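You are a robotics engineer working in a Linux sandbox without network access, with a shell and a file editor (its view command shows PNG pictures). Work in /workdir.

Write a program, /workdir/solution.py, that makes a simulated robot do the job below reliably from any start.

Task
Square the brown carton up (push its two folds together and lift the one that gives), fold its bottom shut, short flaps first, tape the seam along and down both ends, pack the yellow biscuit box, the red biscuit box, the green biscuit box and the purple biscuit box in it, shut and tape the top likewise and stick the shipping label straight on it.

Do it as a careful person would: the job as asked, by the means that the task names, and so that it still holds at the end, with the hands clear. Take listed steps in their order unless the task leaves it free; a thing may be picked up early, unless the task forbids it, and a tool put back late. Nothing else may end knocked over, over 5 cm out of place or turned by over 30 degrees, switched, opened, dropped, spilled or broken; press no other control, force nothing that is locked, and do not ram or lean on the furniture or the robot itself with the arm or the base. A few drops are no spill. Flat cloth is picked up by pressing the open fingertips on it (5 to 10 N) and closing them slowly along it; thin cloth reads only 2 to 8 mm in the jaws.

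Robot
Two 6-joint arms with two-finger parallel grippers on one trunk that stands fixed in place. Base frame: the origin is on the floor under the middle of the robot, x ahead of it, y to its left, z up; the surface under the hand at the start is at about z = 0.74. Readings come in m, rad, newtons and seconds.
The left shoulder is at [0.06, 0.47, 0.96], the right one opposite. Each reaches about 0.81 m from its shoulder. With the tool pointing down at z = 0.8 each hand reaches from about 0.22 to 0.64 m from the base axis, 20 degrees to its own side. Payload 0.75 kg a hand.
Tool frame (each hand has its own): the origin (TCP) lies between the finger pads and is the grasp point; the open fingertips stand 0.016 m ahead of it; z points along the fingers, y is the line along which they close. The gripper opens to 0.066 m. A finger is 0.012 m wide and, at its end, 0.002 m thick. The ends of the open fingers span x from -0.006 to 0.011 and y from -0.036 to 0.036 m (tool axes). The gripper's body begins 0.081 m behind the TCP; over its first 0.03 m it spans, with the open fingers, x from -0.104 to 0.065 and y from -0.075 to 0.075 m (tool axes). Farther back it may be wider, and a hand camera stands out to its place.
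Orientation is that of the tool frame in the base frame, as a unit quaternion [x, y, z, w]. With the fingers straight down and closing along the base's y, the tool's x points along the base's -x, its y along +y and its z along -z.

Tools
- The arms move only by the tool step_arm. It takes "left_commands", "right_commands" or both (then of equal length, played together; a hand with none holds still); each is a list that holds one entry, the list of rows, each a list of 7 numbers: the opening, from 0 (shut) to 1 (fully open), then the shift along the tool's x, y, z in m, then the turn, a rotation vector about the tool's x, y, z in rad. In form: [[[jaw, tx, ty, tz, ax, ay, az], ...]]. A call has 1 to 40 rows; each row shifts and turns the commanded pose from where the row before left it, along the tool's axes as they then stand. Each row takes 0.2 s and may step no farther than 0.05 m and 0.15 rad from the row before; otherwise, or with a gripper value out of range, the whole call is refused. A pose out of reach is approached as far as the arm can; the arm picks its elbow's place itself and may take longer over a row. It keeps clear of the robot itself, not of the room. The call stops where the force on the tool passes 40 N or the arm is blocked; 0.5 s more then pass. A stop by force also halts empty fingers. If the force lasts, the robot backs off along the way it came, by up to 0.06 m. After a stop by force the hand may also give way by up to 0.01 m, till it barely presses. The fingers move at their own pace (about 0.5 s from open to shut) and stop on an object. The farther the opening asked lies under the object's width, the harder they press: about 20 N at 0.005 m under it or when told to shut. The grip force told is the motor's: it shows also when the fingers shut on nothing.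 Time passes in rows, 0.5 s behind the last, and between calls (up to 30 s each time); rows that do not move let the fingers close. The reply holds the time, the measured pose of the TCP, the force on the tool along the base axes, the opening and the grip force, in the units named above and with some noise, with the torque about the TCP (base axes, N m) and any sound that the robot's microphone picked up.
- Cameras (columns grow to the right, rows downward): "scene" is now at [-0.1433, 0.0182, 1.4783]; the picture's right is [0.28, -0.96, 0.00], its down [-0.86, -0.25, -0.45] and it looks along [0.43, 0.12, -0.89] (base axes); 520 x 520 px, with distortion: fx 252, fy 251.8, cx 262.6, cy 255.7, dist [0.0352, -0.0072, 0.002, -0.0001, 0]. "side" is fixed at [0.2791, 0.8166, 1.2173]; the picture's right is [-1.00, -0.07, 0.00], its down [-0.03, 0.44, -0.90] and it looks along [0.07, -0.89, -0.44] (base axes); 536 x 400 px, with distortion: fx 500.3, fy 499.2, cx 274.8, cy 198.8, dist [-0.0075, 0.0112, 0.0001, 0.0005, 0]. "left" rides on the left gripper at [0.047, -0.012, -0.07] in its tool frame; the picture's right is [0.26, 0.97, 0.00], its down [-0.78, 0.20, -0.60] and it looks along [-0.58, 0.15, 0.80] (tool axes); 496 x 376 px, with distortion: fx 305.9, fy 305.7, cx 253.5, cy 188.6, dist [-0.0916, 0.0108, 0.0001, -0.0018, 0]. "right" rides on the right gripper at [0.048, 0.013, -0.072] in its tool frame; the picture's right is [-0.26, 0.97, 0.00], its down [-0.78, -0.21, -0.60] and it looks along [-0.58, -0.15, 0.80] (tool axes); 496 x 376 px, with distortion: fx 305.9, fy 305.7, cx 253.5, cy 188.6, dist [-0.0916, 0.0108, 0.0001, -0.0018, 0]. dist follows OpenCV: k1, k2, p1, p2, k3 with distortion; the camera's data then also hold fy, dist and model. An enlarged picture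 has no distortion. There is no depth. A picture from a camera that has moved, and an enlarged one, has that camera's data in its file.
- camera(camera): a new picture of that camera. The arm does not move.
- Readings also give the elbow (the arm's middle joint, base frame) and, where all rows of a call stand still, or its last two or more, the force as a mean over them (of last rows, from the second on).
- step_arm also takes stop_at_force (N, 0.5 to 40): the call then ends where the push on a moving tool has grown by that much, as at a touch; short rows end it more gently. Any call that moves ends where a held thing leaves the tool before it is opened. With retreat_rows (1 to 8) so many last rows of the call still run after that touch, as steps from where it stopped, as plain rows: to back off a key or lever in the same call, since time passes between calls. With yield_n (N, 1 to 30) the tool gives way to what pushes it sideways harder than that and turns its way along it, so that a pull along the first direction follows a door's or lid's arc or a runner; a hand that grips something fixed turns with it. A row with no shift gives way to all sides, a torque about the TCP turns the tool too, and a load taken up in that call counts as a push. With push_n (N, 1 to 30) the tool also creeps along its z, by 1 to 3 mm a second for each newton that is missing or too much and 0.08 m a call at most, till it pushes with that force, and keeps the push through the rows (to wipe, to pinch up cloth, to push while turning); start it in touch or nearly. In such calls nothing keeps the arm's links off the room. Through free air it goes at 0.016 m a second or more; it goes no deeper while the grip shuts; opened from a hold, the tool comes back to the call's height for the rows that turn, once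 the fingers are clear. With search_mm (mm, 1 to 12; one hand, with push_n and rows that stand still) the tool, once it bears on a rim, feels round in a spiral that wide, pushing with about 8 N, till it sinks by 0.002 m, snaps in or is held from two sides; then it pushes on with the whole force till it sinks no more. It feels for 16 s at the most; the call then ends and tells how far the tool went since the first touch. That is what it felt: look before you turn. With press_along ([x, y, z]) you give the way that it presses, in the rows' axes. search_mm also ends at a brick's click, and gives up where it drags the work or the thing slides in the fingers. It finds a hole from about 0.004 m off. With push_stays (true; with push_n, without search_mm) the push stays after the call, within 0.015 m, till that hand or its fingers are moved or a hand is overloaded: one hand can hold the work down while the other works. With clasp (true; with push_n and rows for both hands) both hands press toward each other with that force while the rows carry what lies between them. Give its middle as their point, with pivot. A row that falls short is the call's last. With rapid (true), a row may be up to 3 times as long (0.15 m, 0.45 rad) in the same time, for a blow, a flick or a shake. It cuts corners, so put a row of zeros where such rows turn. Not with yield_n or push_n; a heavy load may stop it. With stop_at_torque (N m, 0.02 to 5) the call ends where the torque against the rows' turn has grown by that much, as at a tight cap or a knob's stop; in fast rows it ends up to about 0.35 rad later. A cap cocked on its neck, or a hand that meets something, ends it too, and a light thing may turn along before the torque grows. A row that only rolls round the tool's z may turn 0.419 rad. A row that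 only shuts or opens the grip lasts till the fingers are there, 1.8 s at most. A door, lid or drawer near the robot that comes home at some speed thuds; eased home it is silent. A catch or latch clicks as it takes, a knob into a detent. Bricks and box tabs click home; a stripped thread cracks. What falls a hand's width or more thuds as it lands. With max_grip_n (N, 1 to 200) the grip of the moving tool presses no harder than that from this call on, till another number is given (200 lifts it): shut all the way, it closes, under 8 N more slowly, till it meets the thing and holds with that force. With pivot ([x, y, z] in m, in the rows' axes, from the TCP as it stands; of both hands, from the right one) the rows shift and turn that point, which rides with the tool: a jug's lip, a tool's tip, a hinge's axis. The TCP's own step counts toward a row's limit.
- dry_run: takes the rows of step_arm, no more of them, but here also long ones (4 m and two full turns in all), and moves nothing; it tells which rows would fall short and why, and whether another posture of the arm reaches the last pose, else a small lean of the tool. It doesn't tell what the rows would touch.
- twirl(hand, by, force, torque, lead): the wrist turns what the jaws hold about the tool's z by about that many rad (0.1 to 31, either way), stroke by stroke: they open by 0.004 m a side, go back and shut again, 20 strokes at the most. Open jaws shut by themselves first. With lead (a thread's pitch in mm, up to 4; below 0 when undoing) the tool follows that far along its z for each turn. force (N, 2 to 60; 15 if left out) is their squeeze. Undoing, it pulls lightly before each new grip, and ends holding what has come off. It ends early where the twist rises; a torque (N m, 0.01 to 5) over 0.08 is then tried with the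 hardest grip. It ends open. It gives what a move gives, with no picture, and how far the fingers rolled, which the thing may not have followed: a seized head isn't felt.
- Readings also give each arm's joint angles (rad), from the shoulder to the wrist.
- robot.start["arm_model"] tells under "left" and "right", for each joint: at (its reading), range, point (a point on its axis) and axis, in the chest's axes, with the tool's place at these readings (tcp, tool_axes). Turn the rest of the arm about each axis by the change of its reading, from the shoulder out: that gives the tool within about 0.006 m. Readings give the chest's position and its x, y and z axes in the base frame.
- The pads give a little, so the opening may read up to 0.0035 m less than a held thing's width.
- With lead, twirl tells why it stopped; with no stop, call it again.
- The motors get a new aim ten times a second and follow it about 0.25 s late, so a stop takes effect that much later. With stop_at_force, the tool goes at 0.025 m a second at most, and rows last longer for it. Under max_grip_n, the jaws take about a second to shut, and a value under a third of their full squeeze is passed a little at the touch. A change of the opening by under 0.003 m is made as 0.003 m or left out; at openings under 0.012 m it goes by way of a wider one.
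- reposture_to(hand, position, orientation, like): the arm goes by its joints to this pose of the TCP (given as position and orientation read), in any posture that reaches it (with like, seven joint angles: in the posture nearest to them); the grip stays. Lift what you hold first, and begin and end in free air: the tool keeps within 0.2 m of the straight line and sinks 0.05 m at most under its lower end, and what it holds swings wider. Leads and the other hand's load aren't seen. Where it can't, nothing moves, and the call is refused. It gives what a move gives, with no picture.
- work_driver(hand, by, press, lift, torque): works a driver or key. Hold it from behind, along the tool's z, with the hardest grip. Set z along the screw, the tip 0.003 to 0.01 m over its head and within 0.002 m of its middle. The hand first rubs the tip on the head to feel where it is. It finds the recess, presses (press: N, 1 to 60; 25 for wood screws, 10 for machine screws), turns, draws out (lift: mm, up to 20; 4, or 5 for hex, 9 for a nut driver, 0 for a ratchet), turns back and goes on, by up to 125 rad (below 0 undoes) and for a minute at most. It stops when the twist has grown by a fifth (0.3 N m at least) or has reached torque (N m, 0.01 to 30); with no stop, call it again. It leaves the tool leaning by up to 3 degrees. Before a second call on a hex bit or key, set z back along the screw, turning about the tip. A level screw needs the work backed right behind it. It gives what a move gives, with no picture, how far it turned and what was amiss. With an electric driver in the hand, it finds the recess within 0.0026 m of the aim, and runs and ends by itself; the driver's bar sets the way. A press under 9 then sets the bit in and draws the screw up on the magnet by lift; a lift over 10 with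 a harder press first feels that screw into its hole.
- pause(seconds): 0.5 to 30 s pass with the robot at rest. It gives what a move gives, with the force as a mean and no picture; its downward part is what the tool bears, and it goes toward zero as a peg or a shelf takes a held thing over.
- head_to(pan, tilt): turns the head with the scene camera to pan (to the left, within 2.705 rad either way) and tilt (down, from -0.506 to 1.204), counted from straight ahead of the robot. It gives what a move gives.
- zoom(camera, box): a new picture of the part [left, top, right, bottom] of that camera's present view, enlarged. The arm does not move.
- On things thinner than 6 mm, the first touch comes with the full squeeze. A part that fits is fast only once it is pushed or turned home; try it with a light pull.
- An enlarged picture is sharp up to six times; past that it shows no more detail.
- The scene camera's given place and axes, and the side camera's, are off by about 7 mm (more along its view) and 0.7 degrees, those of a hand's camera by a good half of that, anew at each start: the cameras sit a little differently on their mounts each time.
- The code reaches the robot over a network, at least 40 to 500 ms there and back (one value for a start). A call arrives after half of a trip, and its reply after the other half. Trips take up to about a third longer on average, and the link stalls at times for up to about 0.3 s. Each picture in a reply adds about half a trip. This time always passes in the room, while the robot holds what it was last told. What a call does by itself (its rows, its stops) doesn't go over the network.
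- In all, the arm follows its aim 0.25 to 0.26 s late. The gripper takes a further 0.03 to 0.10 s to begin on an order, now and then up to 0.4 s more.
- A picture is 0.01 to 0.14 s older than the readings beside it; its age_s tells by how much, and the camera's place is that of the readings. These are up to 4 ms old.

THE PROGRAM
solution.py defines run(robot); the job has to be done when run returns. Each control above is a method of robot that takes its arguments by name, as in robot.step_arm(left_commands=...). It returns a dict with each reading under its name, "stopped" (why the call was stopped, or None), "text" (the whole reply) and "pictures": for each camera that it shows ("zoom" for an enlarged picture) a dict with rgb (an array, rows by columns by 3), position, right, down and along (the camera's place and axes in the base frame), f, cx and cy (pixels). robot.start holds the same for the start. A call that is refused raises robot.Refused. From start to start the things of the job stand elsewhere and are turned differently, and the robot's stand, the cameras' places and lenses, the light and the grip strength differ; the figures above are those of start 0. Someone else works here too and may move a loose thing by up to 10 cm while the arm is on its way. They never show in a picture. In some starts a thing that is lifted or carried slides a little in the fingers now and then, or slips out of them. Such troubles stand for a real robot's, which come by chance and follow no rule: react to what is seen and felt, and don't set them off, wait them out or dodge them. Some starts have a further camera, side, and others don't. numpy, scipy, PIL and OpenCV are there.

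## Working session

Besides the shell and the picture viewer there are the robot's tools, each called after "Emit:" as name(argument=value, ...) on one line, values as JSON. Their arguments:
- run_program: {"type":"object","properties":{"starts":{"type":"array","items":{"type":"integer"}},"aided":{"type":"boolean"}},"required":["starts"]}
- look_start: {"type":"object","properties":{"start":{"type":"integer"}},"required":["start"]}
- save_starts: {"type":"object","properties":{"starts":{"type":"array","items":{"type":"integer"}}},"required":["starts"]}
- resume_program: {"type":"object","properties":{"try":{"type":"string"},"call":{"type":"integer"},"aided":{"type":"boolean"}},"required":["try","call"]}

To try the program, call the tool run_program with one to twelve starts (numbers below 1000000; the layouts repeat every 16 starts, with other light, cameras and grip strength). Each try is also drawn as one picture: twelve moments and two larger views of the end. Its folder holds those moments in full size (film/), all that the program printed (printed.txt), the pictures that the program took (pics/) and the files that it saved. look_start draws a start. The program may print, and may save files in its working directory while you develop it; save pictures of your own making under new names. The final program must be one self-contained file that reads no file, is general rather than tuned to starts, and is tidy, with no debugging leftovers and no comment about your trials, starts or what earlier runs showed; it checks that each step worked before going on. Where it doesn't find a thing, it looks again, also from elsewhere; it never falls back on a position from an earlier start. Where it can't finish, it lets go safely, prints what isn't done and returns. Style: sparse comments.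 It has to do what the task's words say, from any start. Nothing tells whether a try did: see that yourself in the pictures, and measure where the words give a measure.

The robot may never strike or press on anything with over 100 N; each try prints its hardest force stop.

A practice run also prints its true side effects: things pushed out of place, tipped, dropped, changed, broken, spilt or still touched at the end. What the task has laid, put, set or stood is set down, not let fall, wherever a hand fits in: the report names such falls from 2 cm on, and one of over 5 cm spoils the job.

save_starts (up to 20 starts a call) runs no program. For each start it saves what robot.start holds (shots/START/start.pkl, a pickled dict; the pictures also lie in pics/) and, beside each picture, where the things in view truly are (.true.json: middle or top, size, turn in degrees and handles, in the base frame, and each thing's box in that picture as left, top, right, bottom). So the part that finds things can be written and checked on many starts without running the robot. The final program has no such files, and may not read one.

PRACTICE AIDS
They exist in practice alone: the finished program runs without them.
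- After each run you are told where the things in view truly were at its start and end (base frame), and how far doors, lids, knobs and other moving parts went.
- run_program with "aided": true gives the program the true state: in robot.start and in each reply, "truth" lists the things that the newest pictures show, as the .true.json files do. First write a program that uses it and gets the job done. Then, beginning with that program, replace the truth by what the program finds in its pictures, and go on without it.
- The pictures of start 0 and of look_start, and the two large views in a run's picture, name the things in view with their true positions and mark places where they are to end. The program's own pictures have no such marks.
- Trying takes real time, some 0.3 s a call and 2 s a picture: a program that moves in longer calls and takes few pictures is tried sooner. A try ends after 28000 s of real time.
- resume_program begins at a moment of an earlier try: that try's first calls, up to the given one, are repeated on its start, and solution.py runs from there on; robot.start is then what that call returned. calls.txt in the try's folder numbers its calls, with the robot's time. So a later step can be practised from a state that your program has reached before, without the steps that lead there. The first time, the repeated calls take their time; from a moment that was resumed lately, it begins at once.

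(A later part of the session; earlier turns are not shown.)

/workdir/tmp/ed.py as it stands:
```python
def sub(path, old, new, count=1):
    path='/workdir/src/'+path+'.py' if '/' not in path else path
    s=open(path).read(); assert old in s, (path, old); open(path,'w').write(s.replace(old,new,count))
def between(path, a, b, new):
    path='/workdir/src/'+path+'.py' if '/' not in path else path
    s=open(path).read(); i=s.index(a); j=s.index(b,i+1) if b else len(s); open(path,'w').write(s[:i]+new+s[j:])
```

```bash
cd /workdir; python3 - <<'E'
exec(open('tmp/ed.py').read())
between('eye','    def on_plane','    def holds','')
E
grep -l "right end is not" runs/111*/log.txt; grep -h "right end is not" -B22 -A26 runs/111*/log.txt | cut -c1-170; grep -l "did not open" runs/111*/log.txt;  grep -h "did not open" -B8 -A14 runs/111*/log.txt | cut -c1-170
```

```text
runs/111_start58/log.txt
  364 held 0.57 err [-0 2 0] psi 50
  367 poised (-0.122, 0.034, -80): lag [-7 0 -8] [-1 1 1] o 0.0 22.1 0.317 -0.030 28 th90  roller [-0 -125 33] lean -80
  370 held 0.55 err [1 2 -1] psi 50
  372 poised (-0.13, -0.006, -80, -0.003): lag [-7 0 -8] [1 -1 -1] o 0.0 22.1 0.317 -0.030 28 th90  roller [-2 -130 -6] lean -80
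   374 heard: rip
  374 bear -0.115: lag [-7 0 -8] [5 -8 2] o 0.0 24.7 0.317 -0.030 28 th90  roller [-23 -119 -38] lean -72
  376 bear -0.106: lag [-7 0 -8] [2 -4 1] o 0.0 25.5 0.317 -0.030 28 th90  roller [-25 -119 -47] lean -70
  378 bear -0.101: lag [-7 1 -8] [1 -1 0] o 0.0 26.0 0.317 -0.030 28 th90  roller [-27 -121 -50] lean -69
  380 held 0.55 err [7 7 -0] psi 56
  381 [ -0.101  -0.012 -80.     -0.005]: lag [-7 1 -8] [2 -3 -2] o 0.0 26.5 0.317 -0.030 28 th90  roller [-34 -121 -57] lean -68
   384 heard: snap
  384 [ -0.2    0.03 -55.  ]: lag [-7 1 -8] [-0 4 4] o 0.0 26.5 0.317 -0.030 28 th90  roller [-28 -243 -6] lean -43
  386 [ -0.17   0.09 -25.  ]: lag [-7 1 -8] [0 4 4] o 0.0 24.4 0.317 -0.030 28 th90  roller [-9 -201 79] lean -18
  389 swung back: lag [-7 1 -8] [3 1 0] o 0.0 21.8 0.317 -0.030 28 th90  roller [114 -376 -78] lean 10
  391 nose: lag [-7 1 -8] [0 1 -9] o 0.0 21.8 0.317 -0.030 28 th90  roller [179 -420 -136] lean 24
  393 half: lag [-7 1 -8] [1 1 -3] o 0.0 21.8 0.317 -0.030 28 th90  roller [174 -414 -132] lean 36
  395 laid: lag [-7 1 -8] [-1 -2 -5] o 0.0 21.8 0.317 -0.030 28 th90 
  403 see gun [0.536 -0.25 -4.86] 0.67 
  404 see carton [0.317 -0.0292 28.3 90.2 86.6 90 87 90] 0.75 ?
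  405 tape ok 0.54
  410 tape ok 0.51
  415 tape 1.02 1.00 0.94 0.57 0.52
!! TROUBLE 415 the right end is not taped ['tape', 'tape_here']
## step 4 taping the bottom try 1 call 425 t=725 real=853
  432 see carton [0.317 -0.0291 28.2 90 82.6 90 82.9 90] 0.74 ?
  433 see gun [0.536 -0.25 -4.84] 0.67 
  rated press_and_tack 0.99 [23 0]
  441 pressed: lag [-2 0 -7] [1 3 0] o 42.4 65.8 0.317 -0.030 28 th90 
  443 see carton [0.317 -0.0286 28.2 89.5 90 90 89.9 90] 0.70 0.317 -0.030 28 th90 
!! 454 step_arm stopped in row 9 (right hand): the held thing left the tool; the commanded pose is now the measured  
!! TROUBLE 454 stopped in row 9 (right hand): the held thing left the tool; the commanded pose is now the measured one ['tape', 'tape_here', 'press_and_tack', 'take_gun']
## step 4 taping the bottom try 2 call 464 t=779 real=895
  469 see gun [0.533 -0.264 -5.83] 0.67 
  472 see carton [0.317 -0.0292 28.2 90.2 85.3 90 84.7 90] 0.75 ?
  473 see gun [0.533 -0.264 -5.87] 0.67 
  rated press_and_tack 0.99 [23 0]
  483 pressed: lag [-1 1 -7] [0 2 -2] o 42.4 20.0 0.317 -0.030 28 th90 
  485 see carton [0.317 -0.0287 28.1 89.2 90 90 90 90] 0.70 0.317 -0.030 28 th90 
  495 hanging: lag [-2 1 -6] [1 -1 7] o 42.4 21.8 0.317 -0.030 28 th90  roller [33 -358 -73] lean 9
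  499 held 0.58 err [2 -2 -1] psi 45
  499 swung: lag [-2 1 -6] [2 1 5] o 42.4 21.8 0.317 -0.030 28 th90  roller [-182 -397 -13] lean -1
  502 held 0.67 err [1 1 -2] psi 45
  504 poised (-0.04, 0.045, -10): lag [-2 2 -7] [-0 -0 1] o 42.4 21.8 0.317 -0.030 28 th90  roller [-2 -41 46] lean -10
  506 [-0.025  0.016 -8.     0.002]: lag [-2 2 -7] [0 -0 3] o 42.4 21.8 0.317 -0.030 28 th90  roller [-1 -27 15] lean -7
   508 heard: rip
  508 [-0.025  0.012 -8.     0.002]: lag [-2 2 -7] [-0 -1 0] o 42.4 21.8 0.317 -0.030 28 th90  roller [3 -25 14] lean -8
   510 heard: rip
  510 [-0.085  0.012 -8.     0.004]: lag [-2 2 -7] [4 -1 -0] o 42.4 21.8 0.317 -0.030 28 th90  roller [5 -82 14] lean -8
  512 [ -0.085   0.03  -10.   ]: lag [-2 2 -7] [1 -1 1] o 42.4 21.8 0.317 -0.030 28 th90  roller [0 -87 31] lean -9
runs/111_start59/log.txt
  183 see carton [0.335 -0.0783 -0.0846 2.95] 0.86 ?
  felt [2.3 0.768]
  ahead 6 9.26
  ahead 7.5 38.1
  ahead 13 37
  ahead 20 27.6
  212 30: lag [14 20 -8] [-2 -16 -6] o 0.0 65.9 0.328 -0.100 6 th2 
  ahead 30 24.9
!! TROUBLE 218 the carton did not open ['square_up', 'open_up', 'square']
## step 1 squaring the carton try 1 call 228 t=452 real=669
  236 see carton [0.327 -0.1 6.29 3.11] 0.90 ?
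  rated rehearse 0.90 [(0.335 -0.080 0)]
  short [6.26 3.89] [-2.18 5.69] 2.05 6.48
  short [0.0305 -0.945] [-1.88 1.03] 2.05 6.48
  short [-0.0418 -1.28] [-1.62 0.36] 2.05 6.48
  260 see carton [0.336 -0.0796 0.484 2.88] 0.85 ?
  felt [2.16 0.533]
  ahead 6 -0.313
  ahead 7.5 0.99
  ahead 13 0.753
  ahead 20 0.329
  289 30: lag [2 1 0] [-6 -0 -4] o 0.0 65.9 0.337 -0.085 1 th31 
  ahead 30 0.153
```

```bash
cd /workdir; sed -n '/    def press_shut/,/    def slide/p' src/job.py
```

```text
    def press_shut(self, C, pitch=35, yaw=0):
        """Press both long flaps flat with the left hand's open fingers."""
        rig = self.rig
        path = [C @ tip_at([0, 0.04, z], upright(turn(Z, yaw) @ inward(1, pitch))) for z in (0.095, 0.074, 0.012, 0.005)]
        rig.move(jaw={"left": 1.0})
        rig.enter("left", path)
        self.sight.confirm("carton")
        rig.place(left=path[1], within=0.002)
        rig.go("left", path[2], speed=0.05, push=-7 * Z)
        rig.move(jaw={"left": 0.65}, rest=1)
        rig.go("left", path[3], push=-18 * Z, rest=1)
        self.note("pressed")

    def gun_way(self, G, steps=((0, 8), (10, 7), (20, 5), (30, 4), (40, 2), (50, 1))):
        """From the grip on the lying gun up an arc about its nose; steps pair its rise with the hand's lean."""
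        grip = np.array([GRIP, 0, 0])
        return [G @ frame(leaning(0, lean), NOSE + turn(Y, rise) @ (grip - NOSE) - leaning(0, lean) @ PINCH) for rise, lean in steps]

    def take_gun(self, G):
        """Lift the gun so that it hangs from the fingers."""
        rig = self.rig
        way = self.gun_way(G)
        rig.move(jaw={"right": 0.7})
        rig.enter("right", [shifted(way[0], 0.12 * Z)] + way)
        rig.place(right=shifted(way[0], 0.04 * Z), within=0.002)
        self.sight.confirm("gun")
        for name in GUN_PIECES:
            rig.room.pop(name, None)
        rig.place(right=way[0], speed=0.08)
        rig.go("right", way[0], jaw=0, rest=2)
        rig.check_grip("right", "tape gun", 0.017, 0.026)
        rig.load["right"] = gun_blocks(inv(way[0]) @ G)[:1]
        del self.sight.seen["gun"]
        rig.go("right", way, speed=0.08, push=GUN_WEIGHT / 2)
        high = [way[-1][0, 3] - 0.06, way[-1][1, 3], 1.06]
        rig.go("right", [frame(G[:3, :3] @ DOWN, high)], speed=0.08, push=GUN_WEIGHT, rest=2)
        self.note("hanging")
        rig.go("right", carrying(25), speed=0.1, spin=0.4)
        self.swing_gun()

    def swing_gun(self):
        """Lean the hand over until the gun's weight has swung it to the fingers' near side."""
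        over = SWING + 26
        for _ in range(4):
            self.rig.go("right", [carrying(over), carrying(SWING)], speed=0.1, spin=0.4, rest=2)
            self.grip = self.grip_on_gun(gun_grip(10), (-30, -5, 15, 31))
            if self.short_of_swing() < 2 or over == 88:
                break
            over = min(over + 0.8 * self.short_of_swing() + 1, 88)
        self.note("swung")
        if self.short_of_swing() > 12:
            raise Failed("the tape gun is jammed in the fingers")

    def short_of_swing(self):
        return SWING - degrees(atan2(self.grip[0, 0], self.grip[0, 2]))

    def return_gun(self, G):
        """Lean the gun forward, stand it on its nose and lay it down."""
        rig = self.rig
        way = self.gun_way(G, ((55, SWING + 32), (50, SWING + 20), (45, 45), (40, 25), (30, 12), (20, 8), (10, 8), (0, 8)))
        high = shifted(way[0], 0.11 * Z)
        rig.go("right", [frame(G[:3, :3] @ leaning(0, SWING), high[:3, 3]), high], speed=0.1, spin=0.4, rest=2)
        self.note("swung back")
        rig.go("right", way[0], speed=0.08, rest=1)
        rig.load["right"] = gun_blocks(inv(way[-1]) @ G)[:1]
        self.note("nose")
        rig.go("right", way[:4], speed=0.08, spin=0.4, push=GUN_WEIGHT / 2, rest=1)
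        self.note("half")
        rig.go("right", way[4:], speed=0.08, push=np.zeros(3), rest=1)
        self.note("laid")
        rig.move(jaw={"right": 0.8}, rest=1)
        rig.load["right"] = []
        rig.room.update(zip(GUN_PIECES, gun_blocks(G)))
        rig.go("right", shifted(rig.goal("right"), 0.13 * Z))

    def hold_aside(self, C, pitch=36, yaw=55, roll=0):
        """Pin the carton down by its near edge, clear of the seam."""
        rig = self.rig
        path = [C @ tip_at([-0.042, 0.02, z], upright(turn(Z, yaw) @ inward(1, pitch)) @ turn(Z, roll)) for z in (0.04, 0.008, 0.003)]
        self.lift_off("left")
        rig.move(jaw={"left": 0})
        rig.enter("left", path)
        rig.settle("left", within=0.002)
        rig.go("left", path[1], speed=0.05)
        rig.go("left", path[2], push=-22 * Z, rest=1)
        self.note("pinned")

    def grip_on_gun(self, grip, swings=(0,)):
        self.rig.check_grip("right", "tape gun", 0.017, 0.03)
        H = self.sight.held_gun(grip, swings)
        self.rig.load["right"] = gun_blocks(inv(H))
        return H

    def roll(self, C, H, *steps, **options):
        self.rig.go("right", [gun_at(C, H, *step) for step in steps], **{"speed": 0.04, "rest": 1, **options})
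        self.note(f"{np.round(steps[-1], 3)}")

    def poise(self, C, *steps, **options):
        """Carry the gun through free air, see how it hangs and set its roller right; returns the grip."""
        H = self.grip
        self.rig.go("right", [gun_at(C, H, *step) for step in steps], **{"speed": 0.1, "spin": 0.5, "rest": 1, **options})
        H = self.grip = self.grip_on_gun(H)
        self.rig.place(right=gun_at(C, H, *steps[-1]), speed=0.06, within=0.002)
        self.note(f"poised {steps[-1]}")
        return H

    def roll_to(self, C, H, y, z, lean, x, height):
        """Roll along an end wall from where the pressed roller is seen to be until it is at this height."""
        seen = at(inv(C) @ self.rig.pose("right") @ inv(self.sight.held_gun(H)), ROLLER)[2]
        z += height - np.clip(seen, z - 0.022, z + 0.006)
        self.roll(C, H, (y, z, lean, x))
        return z

    def tack(self, C):
        H = self.poise(C, (-0.16, 0.07, -12), (-0.04, 0.045, -10))
        self.roll(C, H, (-0.025, 0.03, -10), (-0.025, 0.016, -8, 0.002))
        self.roll(C, H, (-0.025, 0.012, -8, 0.002), push=-4 * Z)
        self.roll(C, H, (-0.085, 0.012, -8, 0.004))
        self.roll(C, H, (-0.085, 0.03, -10), push=GUN_WEIGHT)
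        self.roll(C, H, (-0.15, 0.09, -20), speed=0.08)

    def strip(self, C):
        """Lay one strip up the left end, along the seam and down the right end, and cut it; returns whether it ran unbroken."""
        rig, along, heard = self.rig, C[:3, 1], []
        self.grip = self.grip_on_gun(self.grip)
        if self.short_of_swing() > 5:
            self.swing_gun()
            self.poise(C, (-0.16, 0.09, -20))
        self.poise(C, (0, 0.07, -20), (0.145, 0.05, -20))
        H = self.poise(C, (0.145, 0, -15), (0.135, -0.034, -8, 0.004), speed=0.06)
        self.roll(C, H, *[(y, -0.034, lean, 0.004) for y, lean in ((0.1, -4), (0.08, 0), (0.06, 3))])
        rig.listen()
        z = self.roll_to(C, H, 0.06, -0.034, 3, 0.005, -0.008)
        heard.append(rig.listen())
        if "rip" not in heard[0]:
            self.roll(C, H, (0.1, z, -4, 0.005), (0.052, z, 3, 0.005))
            heard[0] += rig.listen()
        H = self.poise(C, (0.115, z, -6), (0.12, 0.03, -8), (0.1, 0.035, -8), speed=0.05)
        self.roll(C, H, (0.092, 0.028, -6, 0.002), (0.092, 0.012, -4, 0.002), push=-6 * Z)
        self.roll(C, H, (-0.09, 0.012, -10, 0.005))
        self.roll(C, H, (-0.095, 0.028, -15), push=GUN_WEIGHT)
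        heard.append(rig.listen())
        self.poise(C, (-0.105, 0.038, -40), (-0.112, 0.038, -60), (-0.122, 0.034, -80))
        H = self.poise(C, (-0.13, 0.022, -80), (-0.13, -0.006, -80, -0.003), speed=0.06)
        y = -0.115
        for _ in range(4):
            rig.move(right=gun_at(C, H, y, -0.006, -80, -0.003), push={"right": GUN_WEIGHT + 6 * along, "left": -22 * Z - 4 * along}, speed=0.04, rest=1)
            self.note(f"bear {y:.3f}")
            ahead = -rig.lag("right") @ along
            if ahead < 0.003:
                break
            y += ahead
        z = self.roll_to(C, H, y, -0.006, -80, -0.005, -0.034)
        heard.append(rig.listen())
        rig.move(right=gun_at(C, H, y - 0.025, z + 0.002, -80), push={"right": GUN_WEIGHT, "left": -22 * Z}, speed=0.04)
        self.roll(C, H, (-0.2, 0.03, -55), speed=0.08)
        self.roll(C, H, (-0.17, 0.09, -25), speed=0.1)
        return all("rip" in sounds and "snap" not in sounds for sounds in heard)

    def slide(self, C, goal):
```

```bash
cd /workdir; cat F; cat B; ./F; wc src/*.py solution.py; grep -n "note\|#" solution.py | head -20; python3 -m pyflakes solution.py 2>&1 | head
```

```text
#!/usr/bin/env python3
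# ./F : build the clean program
import re, ast, subprocess
s = "".join(open(f"/workdir/src/{n}.py").read() for n in "core room eye sight job plan".split())
s = re.sub(r"    def note\(self, \*what\):\n        pass\n\n", "", s)
s = re.sub(r"^ *(if [^\n]*: )?(self|job)\.note\([^\n]*\n", "", s, flags=re.M)
s = s.replace('''    rig = Rig(robot)
    carry_out(Job(rig, Sight(rig)), 0)


def carry_out(job, first):
''', '''    rig = Rig(robot)
    job = Job(rig, Sight(rig))
''').replace("range(first, len(work))", "range(len(work))").replace("for attempt in range(", "for _ in range(")
assert ".note(" not in s and "carry_out" not in s
ast.parse(s); open("/workdir/solution.py", "w").write(s)
print(len(s.split("\n")), "lines", subprocess.run("python3 -m pyflakes /workdir/solution.py", shell=True, capture_output=True, text=True).stdout)
#!/bin/bash
# ./B 'dict(...)' : build the practice program with these options; src/exp.py is appended if EXP=1
cd /workdir; cat src/core.py src/room.py src/eye.py src/sight.py src/job.py src/plan.py src/dev.py $([ -n "$EXP" ] && echo src/exp.py) > solution.py
echo "OPTIONS = dict($1)" >> solution.py; python3 -m pyflakes solution.py 2>/dev/null | grep -v "imported but\|redefinition"; python3 -c "import ast;ast.parse(open('solution.py').read())"
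2314 lines 
   414   2183  16377 src/core.py
   138   1142   8983 src/dev.py
    31    127   1492 src/exp.py
   161   1265   8920 src/eye.py
   698   4211  34260 src/job.py
   434   2193  20352 src/plan.py
   219   1257   9934 src/room.py
   435   2898  23088 src/sight.py
  2313  13869 111025 solution.py
  4843  29145 234431 total
21:# The carton: half its inner length and width, the height of its walls and of its flaps.
124:# How each arm truly differs from what its readings assume: at its base, in its joints' zeros and at its tool.
636:# Hue with its half width, and least and most saturation, in light that makes the table grey.
1226:# The end walls' angle, the tilt that keeps the left one off the hand, and the squeeze that the creases need.
1229:# Ways to take a box: tilt, side tilt, yaw, offset along it and which end is which.
1470:        # A corner of a leaning fingertip can wedge in the crease; rolling the hand twists it out.
python3.13: No module named pyflakes
```

```bash
cd /workdir; sed -n '1,/^class Arm/p' solution.py; sed -n '/^class Block/,/^# Hue with/p' solution.py
```

```text
import copy
import math
import time
from contextlib import suppress
from functools import cache, cached_property, partial
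from itertools import islice, product
from math import acos, atan2, degrees, hypot, pi

import cv2
import numpy as np
from scipy.optimize import least_squares
from scipy.spatial.transform import Rotation as Rot

TABLE = 0.74
TIP = 0.016
HANDS = ("left", "right")
SIGNS = (("left", 1), ("right", -1))
OTHER = {"left": "right", "right": "left"}
X, Y, Z = np.eye(3)
IDENTITY = np.eye(4)
# The carton: half its inner length and width, the height of its walls and of its flaps.
LONG, WIDE, WALL, FLAP = 0.1, 0.067, 0.091, 0.068
BISCUITS = ("yellow", "red", "green", "purple")
BOX = np.array([0.08, 0.05, 0.033])
ROLLER = np.array([0.2345, -0.0335, 0])


class Failed(Exception):
    pass


def unit(v):
    v = np.asarray(v, float)
    return v / np.linalg.norm(v)


def turn(axis, deg):
    return rotation(np.radians(deg) * axis)


def rotation(vector):
    return cv2.Rodrigues(np.array(vector, float))[0]


def wrap(deg, period=360.0):
    return (deg + period / 2) % period - period / 2


def steps(first, last, step):
    return np.arange(first, last + step / 2, step)


def ranked(cost, *options):
    return sorted(product(*options), key=lambda choice: cost(*choice))


def frame(R=None, p=(0, 0, 0)):
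    T = IDENTITY.copy()
    if R is not None:
        T[:3, :3] = R
    T[:3, 3] = p
    return T


def inv(T):
    return frame(T[:3, :3].T, -T[:3, :3].T @ T[:3, 3])


def at(T, p):
    return np.asarray(p, float) @ T[:3, :3].T + T[:3, 3]


def shifted(T, d):
    return frame(T[:3, :3], T[:3, 3] + d)


def sin(deg):
    return math.sin(math.radians(deg))


def cos(deg):
    return math.cos(math.radians(deg))


def flat(x, y, z, yaw):
    return frame(turn(Z, yaw), [x, y, z])


def yaw_of(T):
    return np.degrees(np.arctan2(T[1, 0], T[0, 0]))


def place_of(T):
    return [*T[:2, 3], yaw_of(T)]


def rotvec(R):
    return cv2.Rodrigues(np.ascontiguousarray(R))[0].ravel()


def aim(z, y):
    """Tool axes with the fingers along z, closing along y."""
    z = unit(z)
    y = unit(np.asarray(y, float) - z * (z @ y))
    return np.column_stack([np.cross(y, z), y, z])


def tip_at(p, R, side=0.0):
    """Tool pose that puts the fingertips at p."""
    return frame(R, np.asarray(p, float) - R @ [0, side, TIP])


def blend(A, B, s):
    R = A[:3, :3] @ rotation(s * rotvec(A[:3, :3].T @ B[:3, :3]))
    return frame(R, A[:3, 3] + s * (B[:3, 3] - A[:3, 3]))


DOWN = aim(-Z, Y)
PARK = {"left": frame(DOWN, [0.27, 0.5, 1.06]), "right": frame(DOWN, [0.27, -0.52, 1.06])}
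SHOULDER = {"left": np.array([0.06, 0.47, 0.96]), "right": np.array([0.06, -0.47, 0.96])}
UPPER, FORE, WRIST, CROOK = np.hypot(0.3, 0.06), 0.3, 0.1997, np.arctan2(0.06, 0.3)
STIFFNESS = np.array([85, 250, 220, 65, 130, 10])
LIMITS = np.array([[-3.054, 3.054], [-1.815, 1.221], [0.035, 3.106], [-3.054, 3.054], [-1.832, 2.199], [-3.054, 3.054]])
# How each arm truly differs from what its readings assume: at its base, in its joints' zeros and at its tool.
FAULTLESS = np.eye(4), np.zeros(6), np.eye(4)
FAULTS = dict.fromkeys(HANDS, FAULTLESS)


def postures(hand, T):
    """The sets of six joint angles that give a tool pose, limits aside."""
    s = 1.0 if hand == "right" else -1.0
    base, zero, tool = FAULTS[hand]
    T = inv(base) @ T @ inv(tool)
    x, y, z = (T[:3, 3] - WRIST * T[:3, 2] - SHOULDER[hand]).tolist()
    head, r, d = atan2(y, x), hypot(x, y), hypot(x, y, z)
    if not abs(UPPER - FORE) < d < UPPER + FORE:
        return []
    lean = atan2(r, z) - acos((UPPER ** 2 + d * d - FORE ** 2) / (2 * UPPER * d))
    down, out = UPPER * cos(degrees(lean)) - z, r - UPPER * sin(degrees(lean))
    axes = np.array([[-down * x, -down * y, -out * r], [-y * FORE, x * FORE, 0], [out * x, out * y, -down * r]]) / (r * FORE)
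    M = (axes @ T[:3, :3]).tolist()
    bend, a, b = acos(max(-1, min(1, M[2][2]))), atan2(M[1][2], M[0][2]), atan2(M[2][1], -M[2][0])
    arm = s * head, lean - CROOK, atan2(down, out) + pi / 2 - lean + CROOK
    return list(wrap(np.array([(*arm, s * a, bend, s * b), (*arm, s * (a + pi), -bend, s * (b + pi))]) - zero, 2 * pi))


def joints_for(hand, T, near):
    """The posture for T that follows on from near, or None."""
    options = [near + wrap(q - near, 2 * np.pi) for q in postures(hand, T)]
    return min(options, key=lambda q: np.abs(q - near)[3:].sum(), default=None)


def pose_for(hand, q, faults=None):
    s = 1.0 if hand == "right" else -1.0
    base, zero, tool = faults or FAULTS[hand]
    head, lean, elbow, roll, pitch, spin = np.degrees(q + zero) * [s, 1, 1, s, 1, s]
    upper = turn(Z, head) @ turn(Y, lean)
    fore = upper @ turn(Y, elbow)
    R = fore @ turn(Z, roll) @ turn(Y, pitch) @ turn(Z, spin)
    return base @ frame(R, SHOULDER[hand] + upper @ [0.06, 0, 0.3] + FORE * fore[:, 2] + WRIST * R[:, 2]) @ tool


def yielding(hand, q, force):
    """How far the joints' aim has to lead for the fingertips to push with this force."""
    tips = [at(pose_for(hand, q + d), [0, 0, TIP]) for d in np.vstack([np.zeros(6), 1e-4 * np.eye(6)])]
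    return (np.array(tips[1:]) - tips[0]) @ force / (1e-4 * STIFFNESS)


def slack(q):
    return -1.0 if q is None else min((q - LIMITS[:, 0]).min(), (LIMITS[:, 1] - q).min())


def between(A, B, step=0.02, swing=0.1):
    n = max(np.linalg.norm(B[:3, 3] - A[:3, 3]) / step, np.linalg.norm(rotvec(A[:3, :3].T @ B[:3, :3])) / swing)
    n = max(1, int(np.ceil(n - 1e-6)))
    return [blend(A, B, (k + 1) / n) for k in range(n)]


def margin(hand, path, q):
    """How far a path stays from the joint limits and a straight wrist, and its last posture."""
    worst = 1.0
    for A, B in zip(path[:1] + path, path):
        for T in between(A, B, 0.03, 0.15):
            last, q = q, joints_for(hand, T, q)
            if q is None or worst < 0:
                return -1.0, last
            worst = min(worst, slack(q), abs(q[4]) - 0.12, 0.6 - np.abs(q - last).max())
    return worst, q


def best_posture(hand, path):
    """The posture to begin a path in, and the margin that it keeps."""
    rated = [(margin(hand, path, q)[0], q) for q in postures(hand, path[0])]
    return max(rated, key=lambda r: min(r[0], 0.25) - 0.02 * abs(r[1][3]), default=(-1.0, None))


class Arm:
class Block:
    """A cuboid or drum: its middle as a frame, its size and its colour."""

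    def __init__(self, T, size, colour=None, drum=False):
        self.T, self.half, self.colour, self.drum = T, np.array(size) / 2, colour, drum

    @cached_property
    def bounds(self):
        reach = np.abs(self.T[:3, :3]) @ self.half
        return (self.T[:3, 3] - reach).tolist(), (self.T[:3, 3] + reach).tolist()

    def meets(self, lo, hi):
        return all(a < d and c < b for a, b, c, d in zip(lo, hi, *self.bounds))

    def gap(self, P):
        P = at(inv(self.T), P)
        d = np.column_stack([np.hypot(P[:, 0], P[:, 1]), np.abs(P[:, 2])]) - self.half[1:] if self.drum else np.abs(P) - self.half
        return float((np.linalg.norm(np.maximum(d, 0), axis=1) + np.minimum(d.max(1), 0)).min())

    def points(self):
        return at(self.T, grid(tuple(-self.half), tuple(self.half), 0.02))

    def hit(self, eye, rays):
        """How far each ray goes to meet it, and the normal there."""
        o, d = at(inv(self.T), eye) / self.half, rays @ self.T[:3, :3] / self.half + 1e-9
        near, far = (-np.sign(d) - o) / d, (np.sign(d) - o) / d
        if self.drum:
            a, b = (d[:, :2] ** 2).sum(1), d[:, :2] @ o[:2]
            root = np.sqrt(np.maximum(b * b - a * (o[:2] @ o[:2] - 1), 0))
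            near[:, :2], far[:, :2] = ((-b - root) / a)[:, None], ((-b + root) / a)[:, None]
        t = near.max(1)
        return np.where((t > 0) & (t < far.min(1)), t, np.inf), self.T[:3, :3].T[near.argmax(1)]

    def edges(self, eye, step):
        """Points along its edges in units of its half size, and the edges' directions."""
        def spread(length):
            n = int(length / step) + 1
            return (np.arange(n) + 0.5) * 2 / n - 1

        lines, corners = [], [(a, b) for a in (-1, 1) for b in (-1, 1)]
        if self.drum:
            o = at(inv(self.T), eye)[:2] / self.half[:2]
            sides = np.arctan2(o[1], o[0]) + np.array([-1, 1]) * np.arccos(1 / max(1, np.hypot(*o)))
            corners = list(zip(np.cos(sides), np.sin(sides)))
            lines = [([cos(a), sin(a), z], [-sin(a), cos(a), 0]) for a in 180 * spread(6.3 * self.half[0]) for z in (-1, 1)]
        for k in (2,) if self.drum else range(3):
            lines += [(np.insert(np.array(c, float), k, t), np.eye(3)[k]) for c in corners for t in spread(2 * self.half[k])]
        return np.array(lines).swapaxes(0, 1)


DECK = Block(frame(None, [-0.13, 0, 0.787]), [0.6, 1.3, 0.092])


HAND = [Block(frame(None, p), size) for p, size in (([0.003, 0, -0.03], [0.04, 0.09, 0.092]),
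                                                    ([0, 0, -0.089], [0.036, 0.15, 0.025]),
                                                    ([0.045, 0, -0.085], [0.036, 0.054, 0.025]),
                                                    ([-0.07, 0, -0.113], [0.084, 0.05, 0.043]),
                                                    ([0, 0, -0.17], [0.07, 0.06, 0.13]))]


def forearm(hand, q):
    T = pose_for(hand, np.r_[q[:4], 0, 0])
    return Block(T @ frame(None, [0, 0, -WRIST - FORE / 2]), [0.06, 0.06, FORE])


def gap(P, blocks, table=True, most=0.045):
    lo, hi = (P.min(0) - most).tolist(), (P.max(0) + most).tolist()
    return min([most] + [lo[2] + most - TABLE] * table + [b.gap(P) for b in blocks if b.meets(lo, hi)])


def sweep(hand, a, b):
    """Postures from a to b, each within one row of the last; only the wrist's pitch moves while it is straight."""
    stops = [a, b]
    if a[4] * b[4] < 0:
        middle = a + (b - a) * np.clip(a[4] / (a[4] - b[4]), 0.3, 0.7)
        stops[1:1] = [np.r_[middle[:4], 0.3 * np.sign(q[4]), middle[5]] for q in (a, b)]
    way = []
    for a, b in zip(stops, stops[1:]):
        poses = [pose_for(hand, q) for q in np.linspace(a, b, 9)]
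        n = 8 * max(max(np.linalg.norm(B[:3, 3] - A[:3, 3]) / 0.038, np.linalg.norm(rotvec(A[:3, :3].T @ B[:3, :3])) / 0.125)
                    for A, B in zip(poses, poses[1:]))
        way += list(np.linspace(a, b, 2 + int(max(n, np.abs(b - a).max() / 0.18)))[1:])
    return way


def free_way(hand, start, end, shape, blocks, spare=0.03):
    """Postures from start to end that keep the hand clear of the blocks, as far as its two ends allow."""
    def clearance(q):
        return gap(at(pose_for(hand, q), shape), blocks)

    def exits(q):
        T = pose_for(hand, q)
        out = np.sign(SHOULDER[hand][1]) * Y
        ways = [[q]]
        for d in (0.07 * Z, -0.07 * T[:3, 2], 0.14 * Z, 0.1 * Z + 0.12 * out, 0.22 * Z + 0.1 * out):
            way = [q]
            for P in between(T, shifted(T, d), 0.035):
                way.append(joints_for(hand, P, way[-1]))
                if slack(way[-1]) < 0.02 or np.abs(way[-1] - way[-2]).max() > 0.5:
                    break
            else:
                ways.append(way)
        aloft = postures(hand, frame(aim(-Z, Y), [0.27, 0.33 * out[1], 1.05]))[0][:3]
        ways += [w + sweep(hand, w[-1], np.r_[aloft, w[-1][3:]]) for w in ways[:4]]
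        return [(w, min(map(clearance, w))) for w in ways]

    enough = min(spare, clearance(start) - 0.002, clearance(end) - 0.002)
    pairs = sorted(((a, b) for a in exits(start) for b in exits(end)), key=lambda p: len(p[0][0]) + len(p[1][0]))
    best = (-1.0, None)
    for (a, gap_a), (b, gap_b) in pairs:
        if min(gap_a, gap_b) > best[0]:
            middle = sweep(hand, a[-1], b[-1])
            gaps = [clearance(q) for q in middle]
            inner = min(gaps[3:-3], default=spare) - spare + enough
            best = max(best, (min(gap_a, gap_b, inner, *gaps), a[1:] + middle + b[-2::-1]), key=lambda r: r[0])
            if best[0] >= enough:
                break
    return best[1]


class Rehearsal(Rig):
    """Goes through moves in thought, and rates them 1 if they leave enough room, else less."""

    def __init__(self, rig, floor):
        self.reply, self.keep_awake = rig.reply, rig.keep_awake
        self.keep_awake()
        self.room, self.load, self.arms = dict(rig.room), dict(rig.load), copy.deepcopy(rig.arms)
        self.rating, self.floor = 1.0, floor
        self.in_the_way, self.swept = set(), [np.zeros((0, 3))]

    def rate(self, value, what):
        self.rating = min(self.rating, value)
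        if self.rating <= self.floor:
            raise Failed(f"no room: {what}")

    def clear(self, P, what, spare, deck):
        self.swept.append(P[P[:, 2] < TABLE + 0.05])
        lo, hi = (P.min(0) - 0.02).tolist(), (P.max(0) + 0.02).tolist()
        for name, block in self.room.items():
            if name != "carton" and (deck or name != "deck") and block.meets(lo, hi):
                rating = block.gap(P) / (deck if name == "deck" else spare)
                if name not in BISCUITS:
                    self.rate(rating, f"{what} and {name}")
                elif rating < 0.7:
                    self.in_the_way.add(name)

    def fits(self, block):
        flat_lying = block.half[2] < 0.01
        self.clear(block.points(), "carton", 0.008, 0 if flat_lying else 0.014)

    def play(self, steps, pushes):
        rows = list(zip(*steps.values()))
        for poses in rows:
            for hand, T in zip(steps, poses):
                arm = self.arms[hand]
                change = np.abs(T - arm.goal)
                if max(change[:, 3].max() / 0.01, change.max() / 0.08) > (1e-4 if poses is rows[-1] else 1):
                    q = joints_for(hand, T, arm.q)
                    if slack(q) < 0 or np.abs(q - arm.q).max() > 0.7:
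                        raise Failed(f"the {hand} hand cannot reach {np.round(T[:3, 3], 2)}")
                    self.rate(min(slack(q) / 0.05, (abs(q[4]) - 0.08) / 0.08), f"{hand} joints")
                    arm.goal, arm.q = T, q
                    self.inspect(hand)

    def inspect(self, hand):
        arm = self.arms[hand]
        body, loads = at(arm.goal, BODY), [at(arm.goal, block.points()) for block in self.load[hand]]
        self.clear(hand_points(arm.goal, arm.jaw), f"{hand} hand", 0.012, 0.02 - 0.006 * (arm.goal[2, 3] < 0.85))
        self.rate((body[:, 2].min() - TABLE) / 0.015, f"{hand} hand and table")
        for P in loads:
            self.clear(P, f"{hand} load", 0.012, 0.02)
        if np.linalg.norm(arm.goal[:3, 3] - self.goal(OTHER[hand])[:3, 3]) < 0.4:
            self.rate(gap(np.vstack([body, *loads]), self.blocks(OTHER[hand])[1:], False, 0.012) / 0.01, "the two arms")

    def travel(self, hand, end):
        self.arms[hand].rebase(pose_for(hand, end), end)
        self.inspect(hand)

    def pose(self, hand):
        return self.arms[hand].goal

    def listen(self):
        return "rip"

    def pause(self, seconds):
        pass

    def feel(self, *hands):
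        self.move(**{h: shifted(self.goal(h), -0.006 * Z) for h in hands})

    def check_grip(self, hand, what, least, most):
        pass


# Hue with its half width, and least and most saturation, in light that makes the table grey.
```

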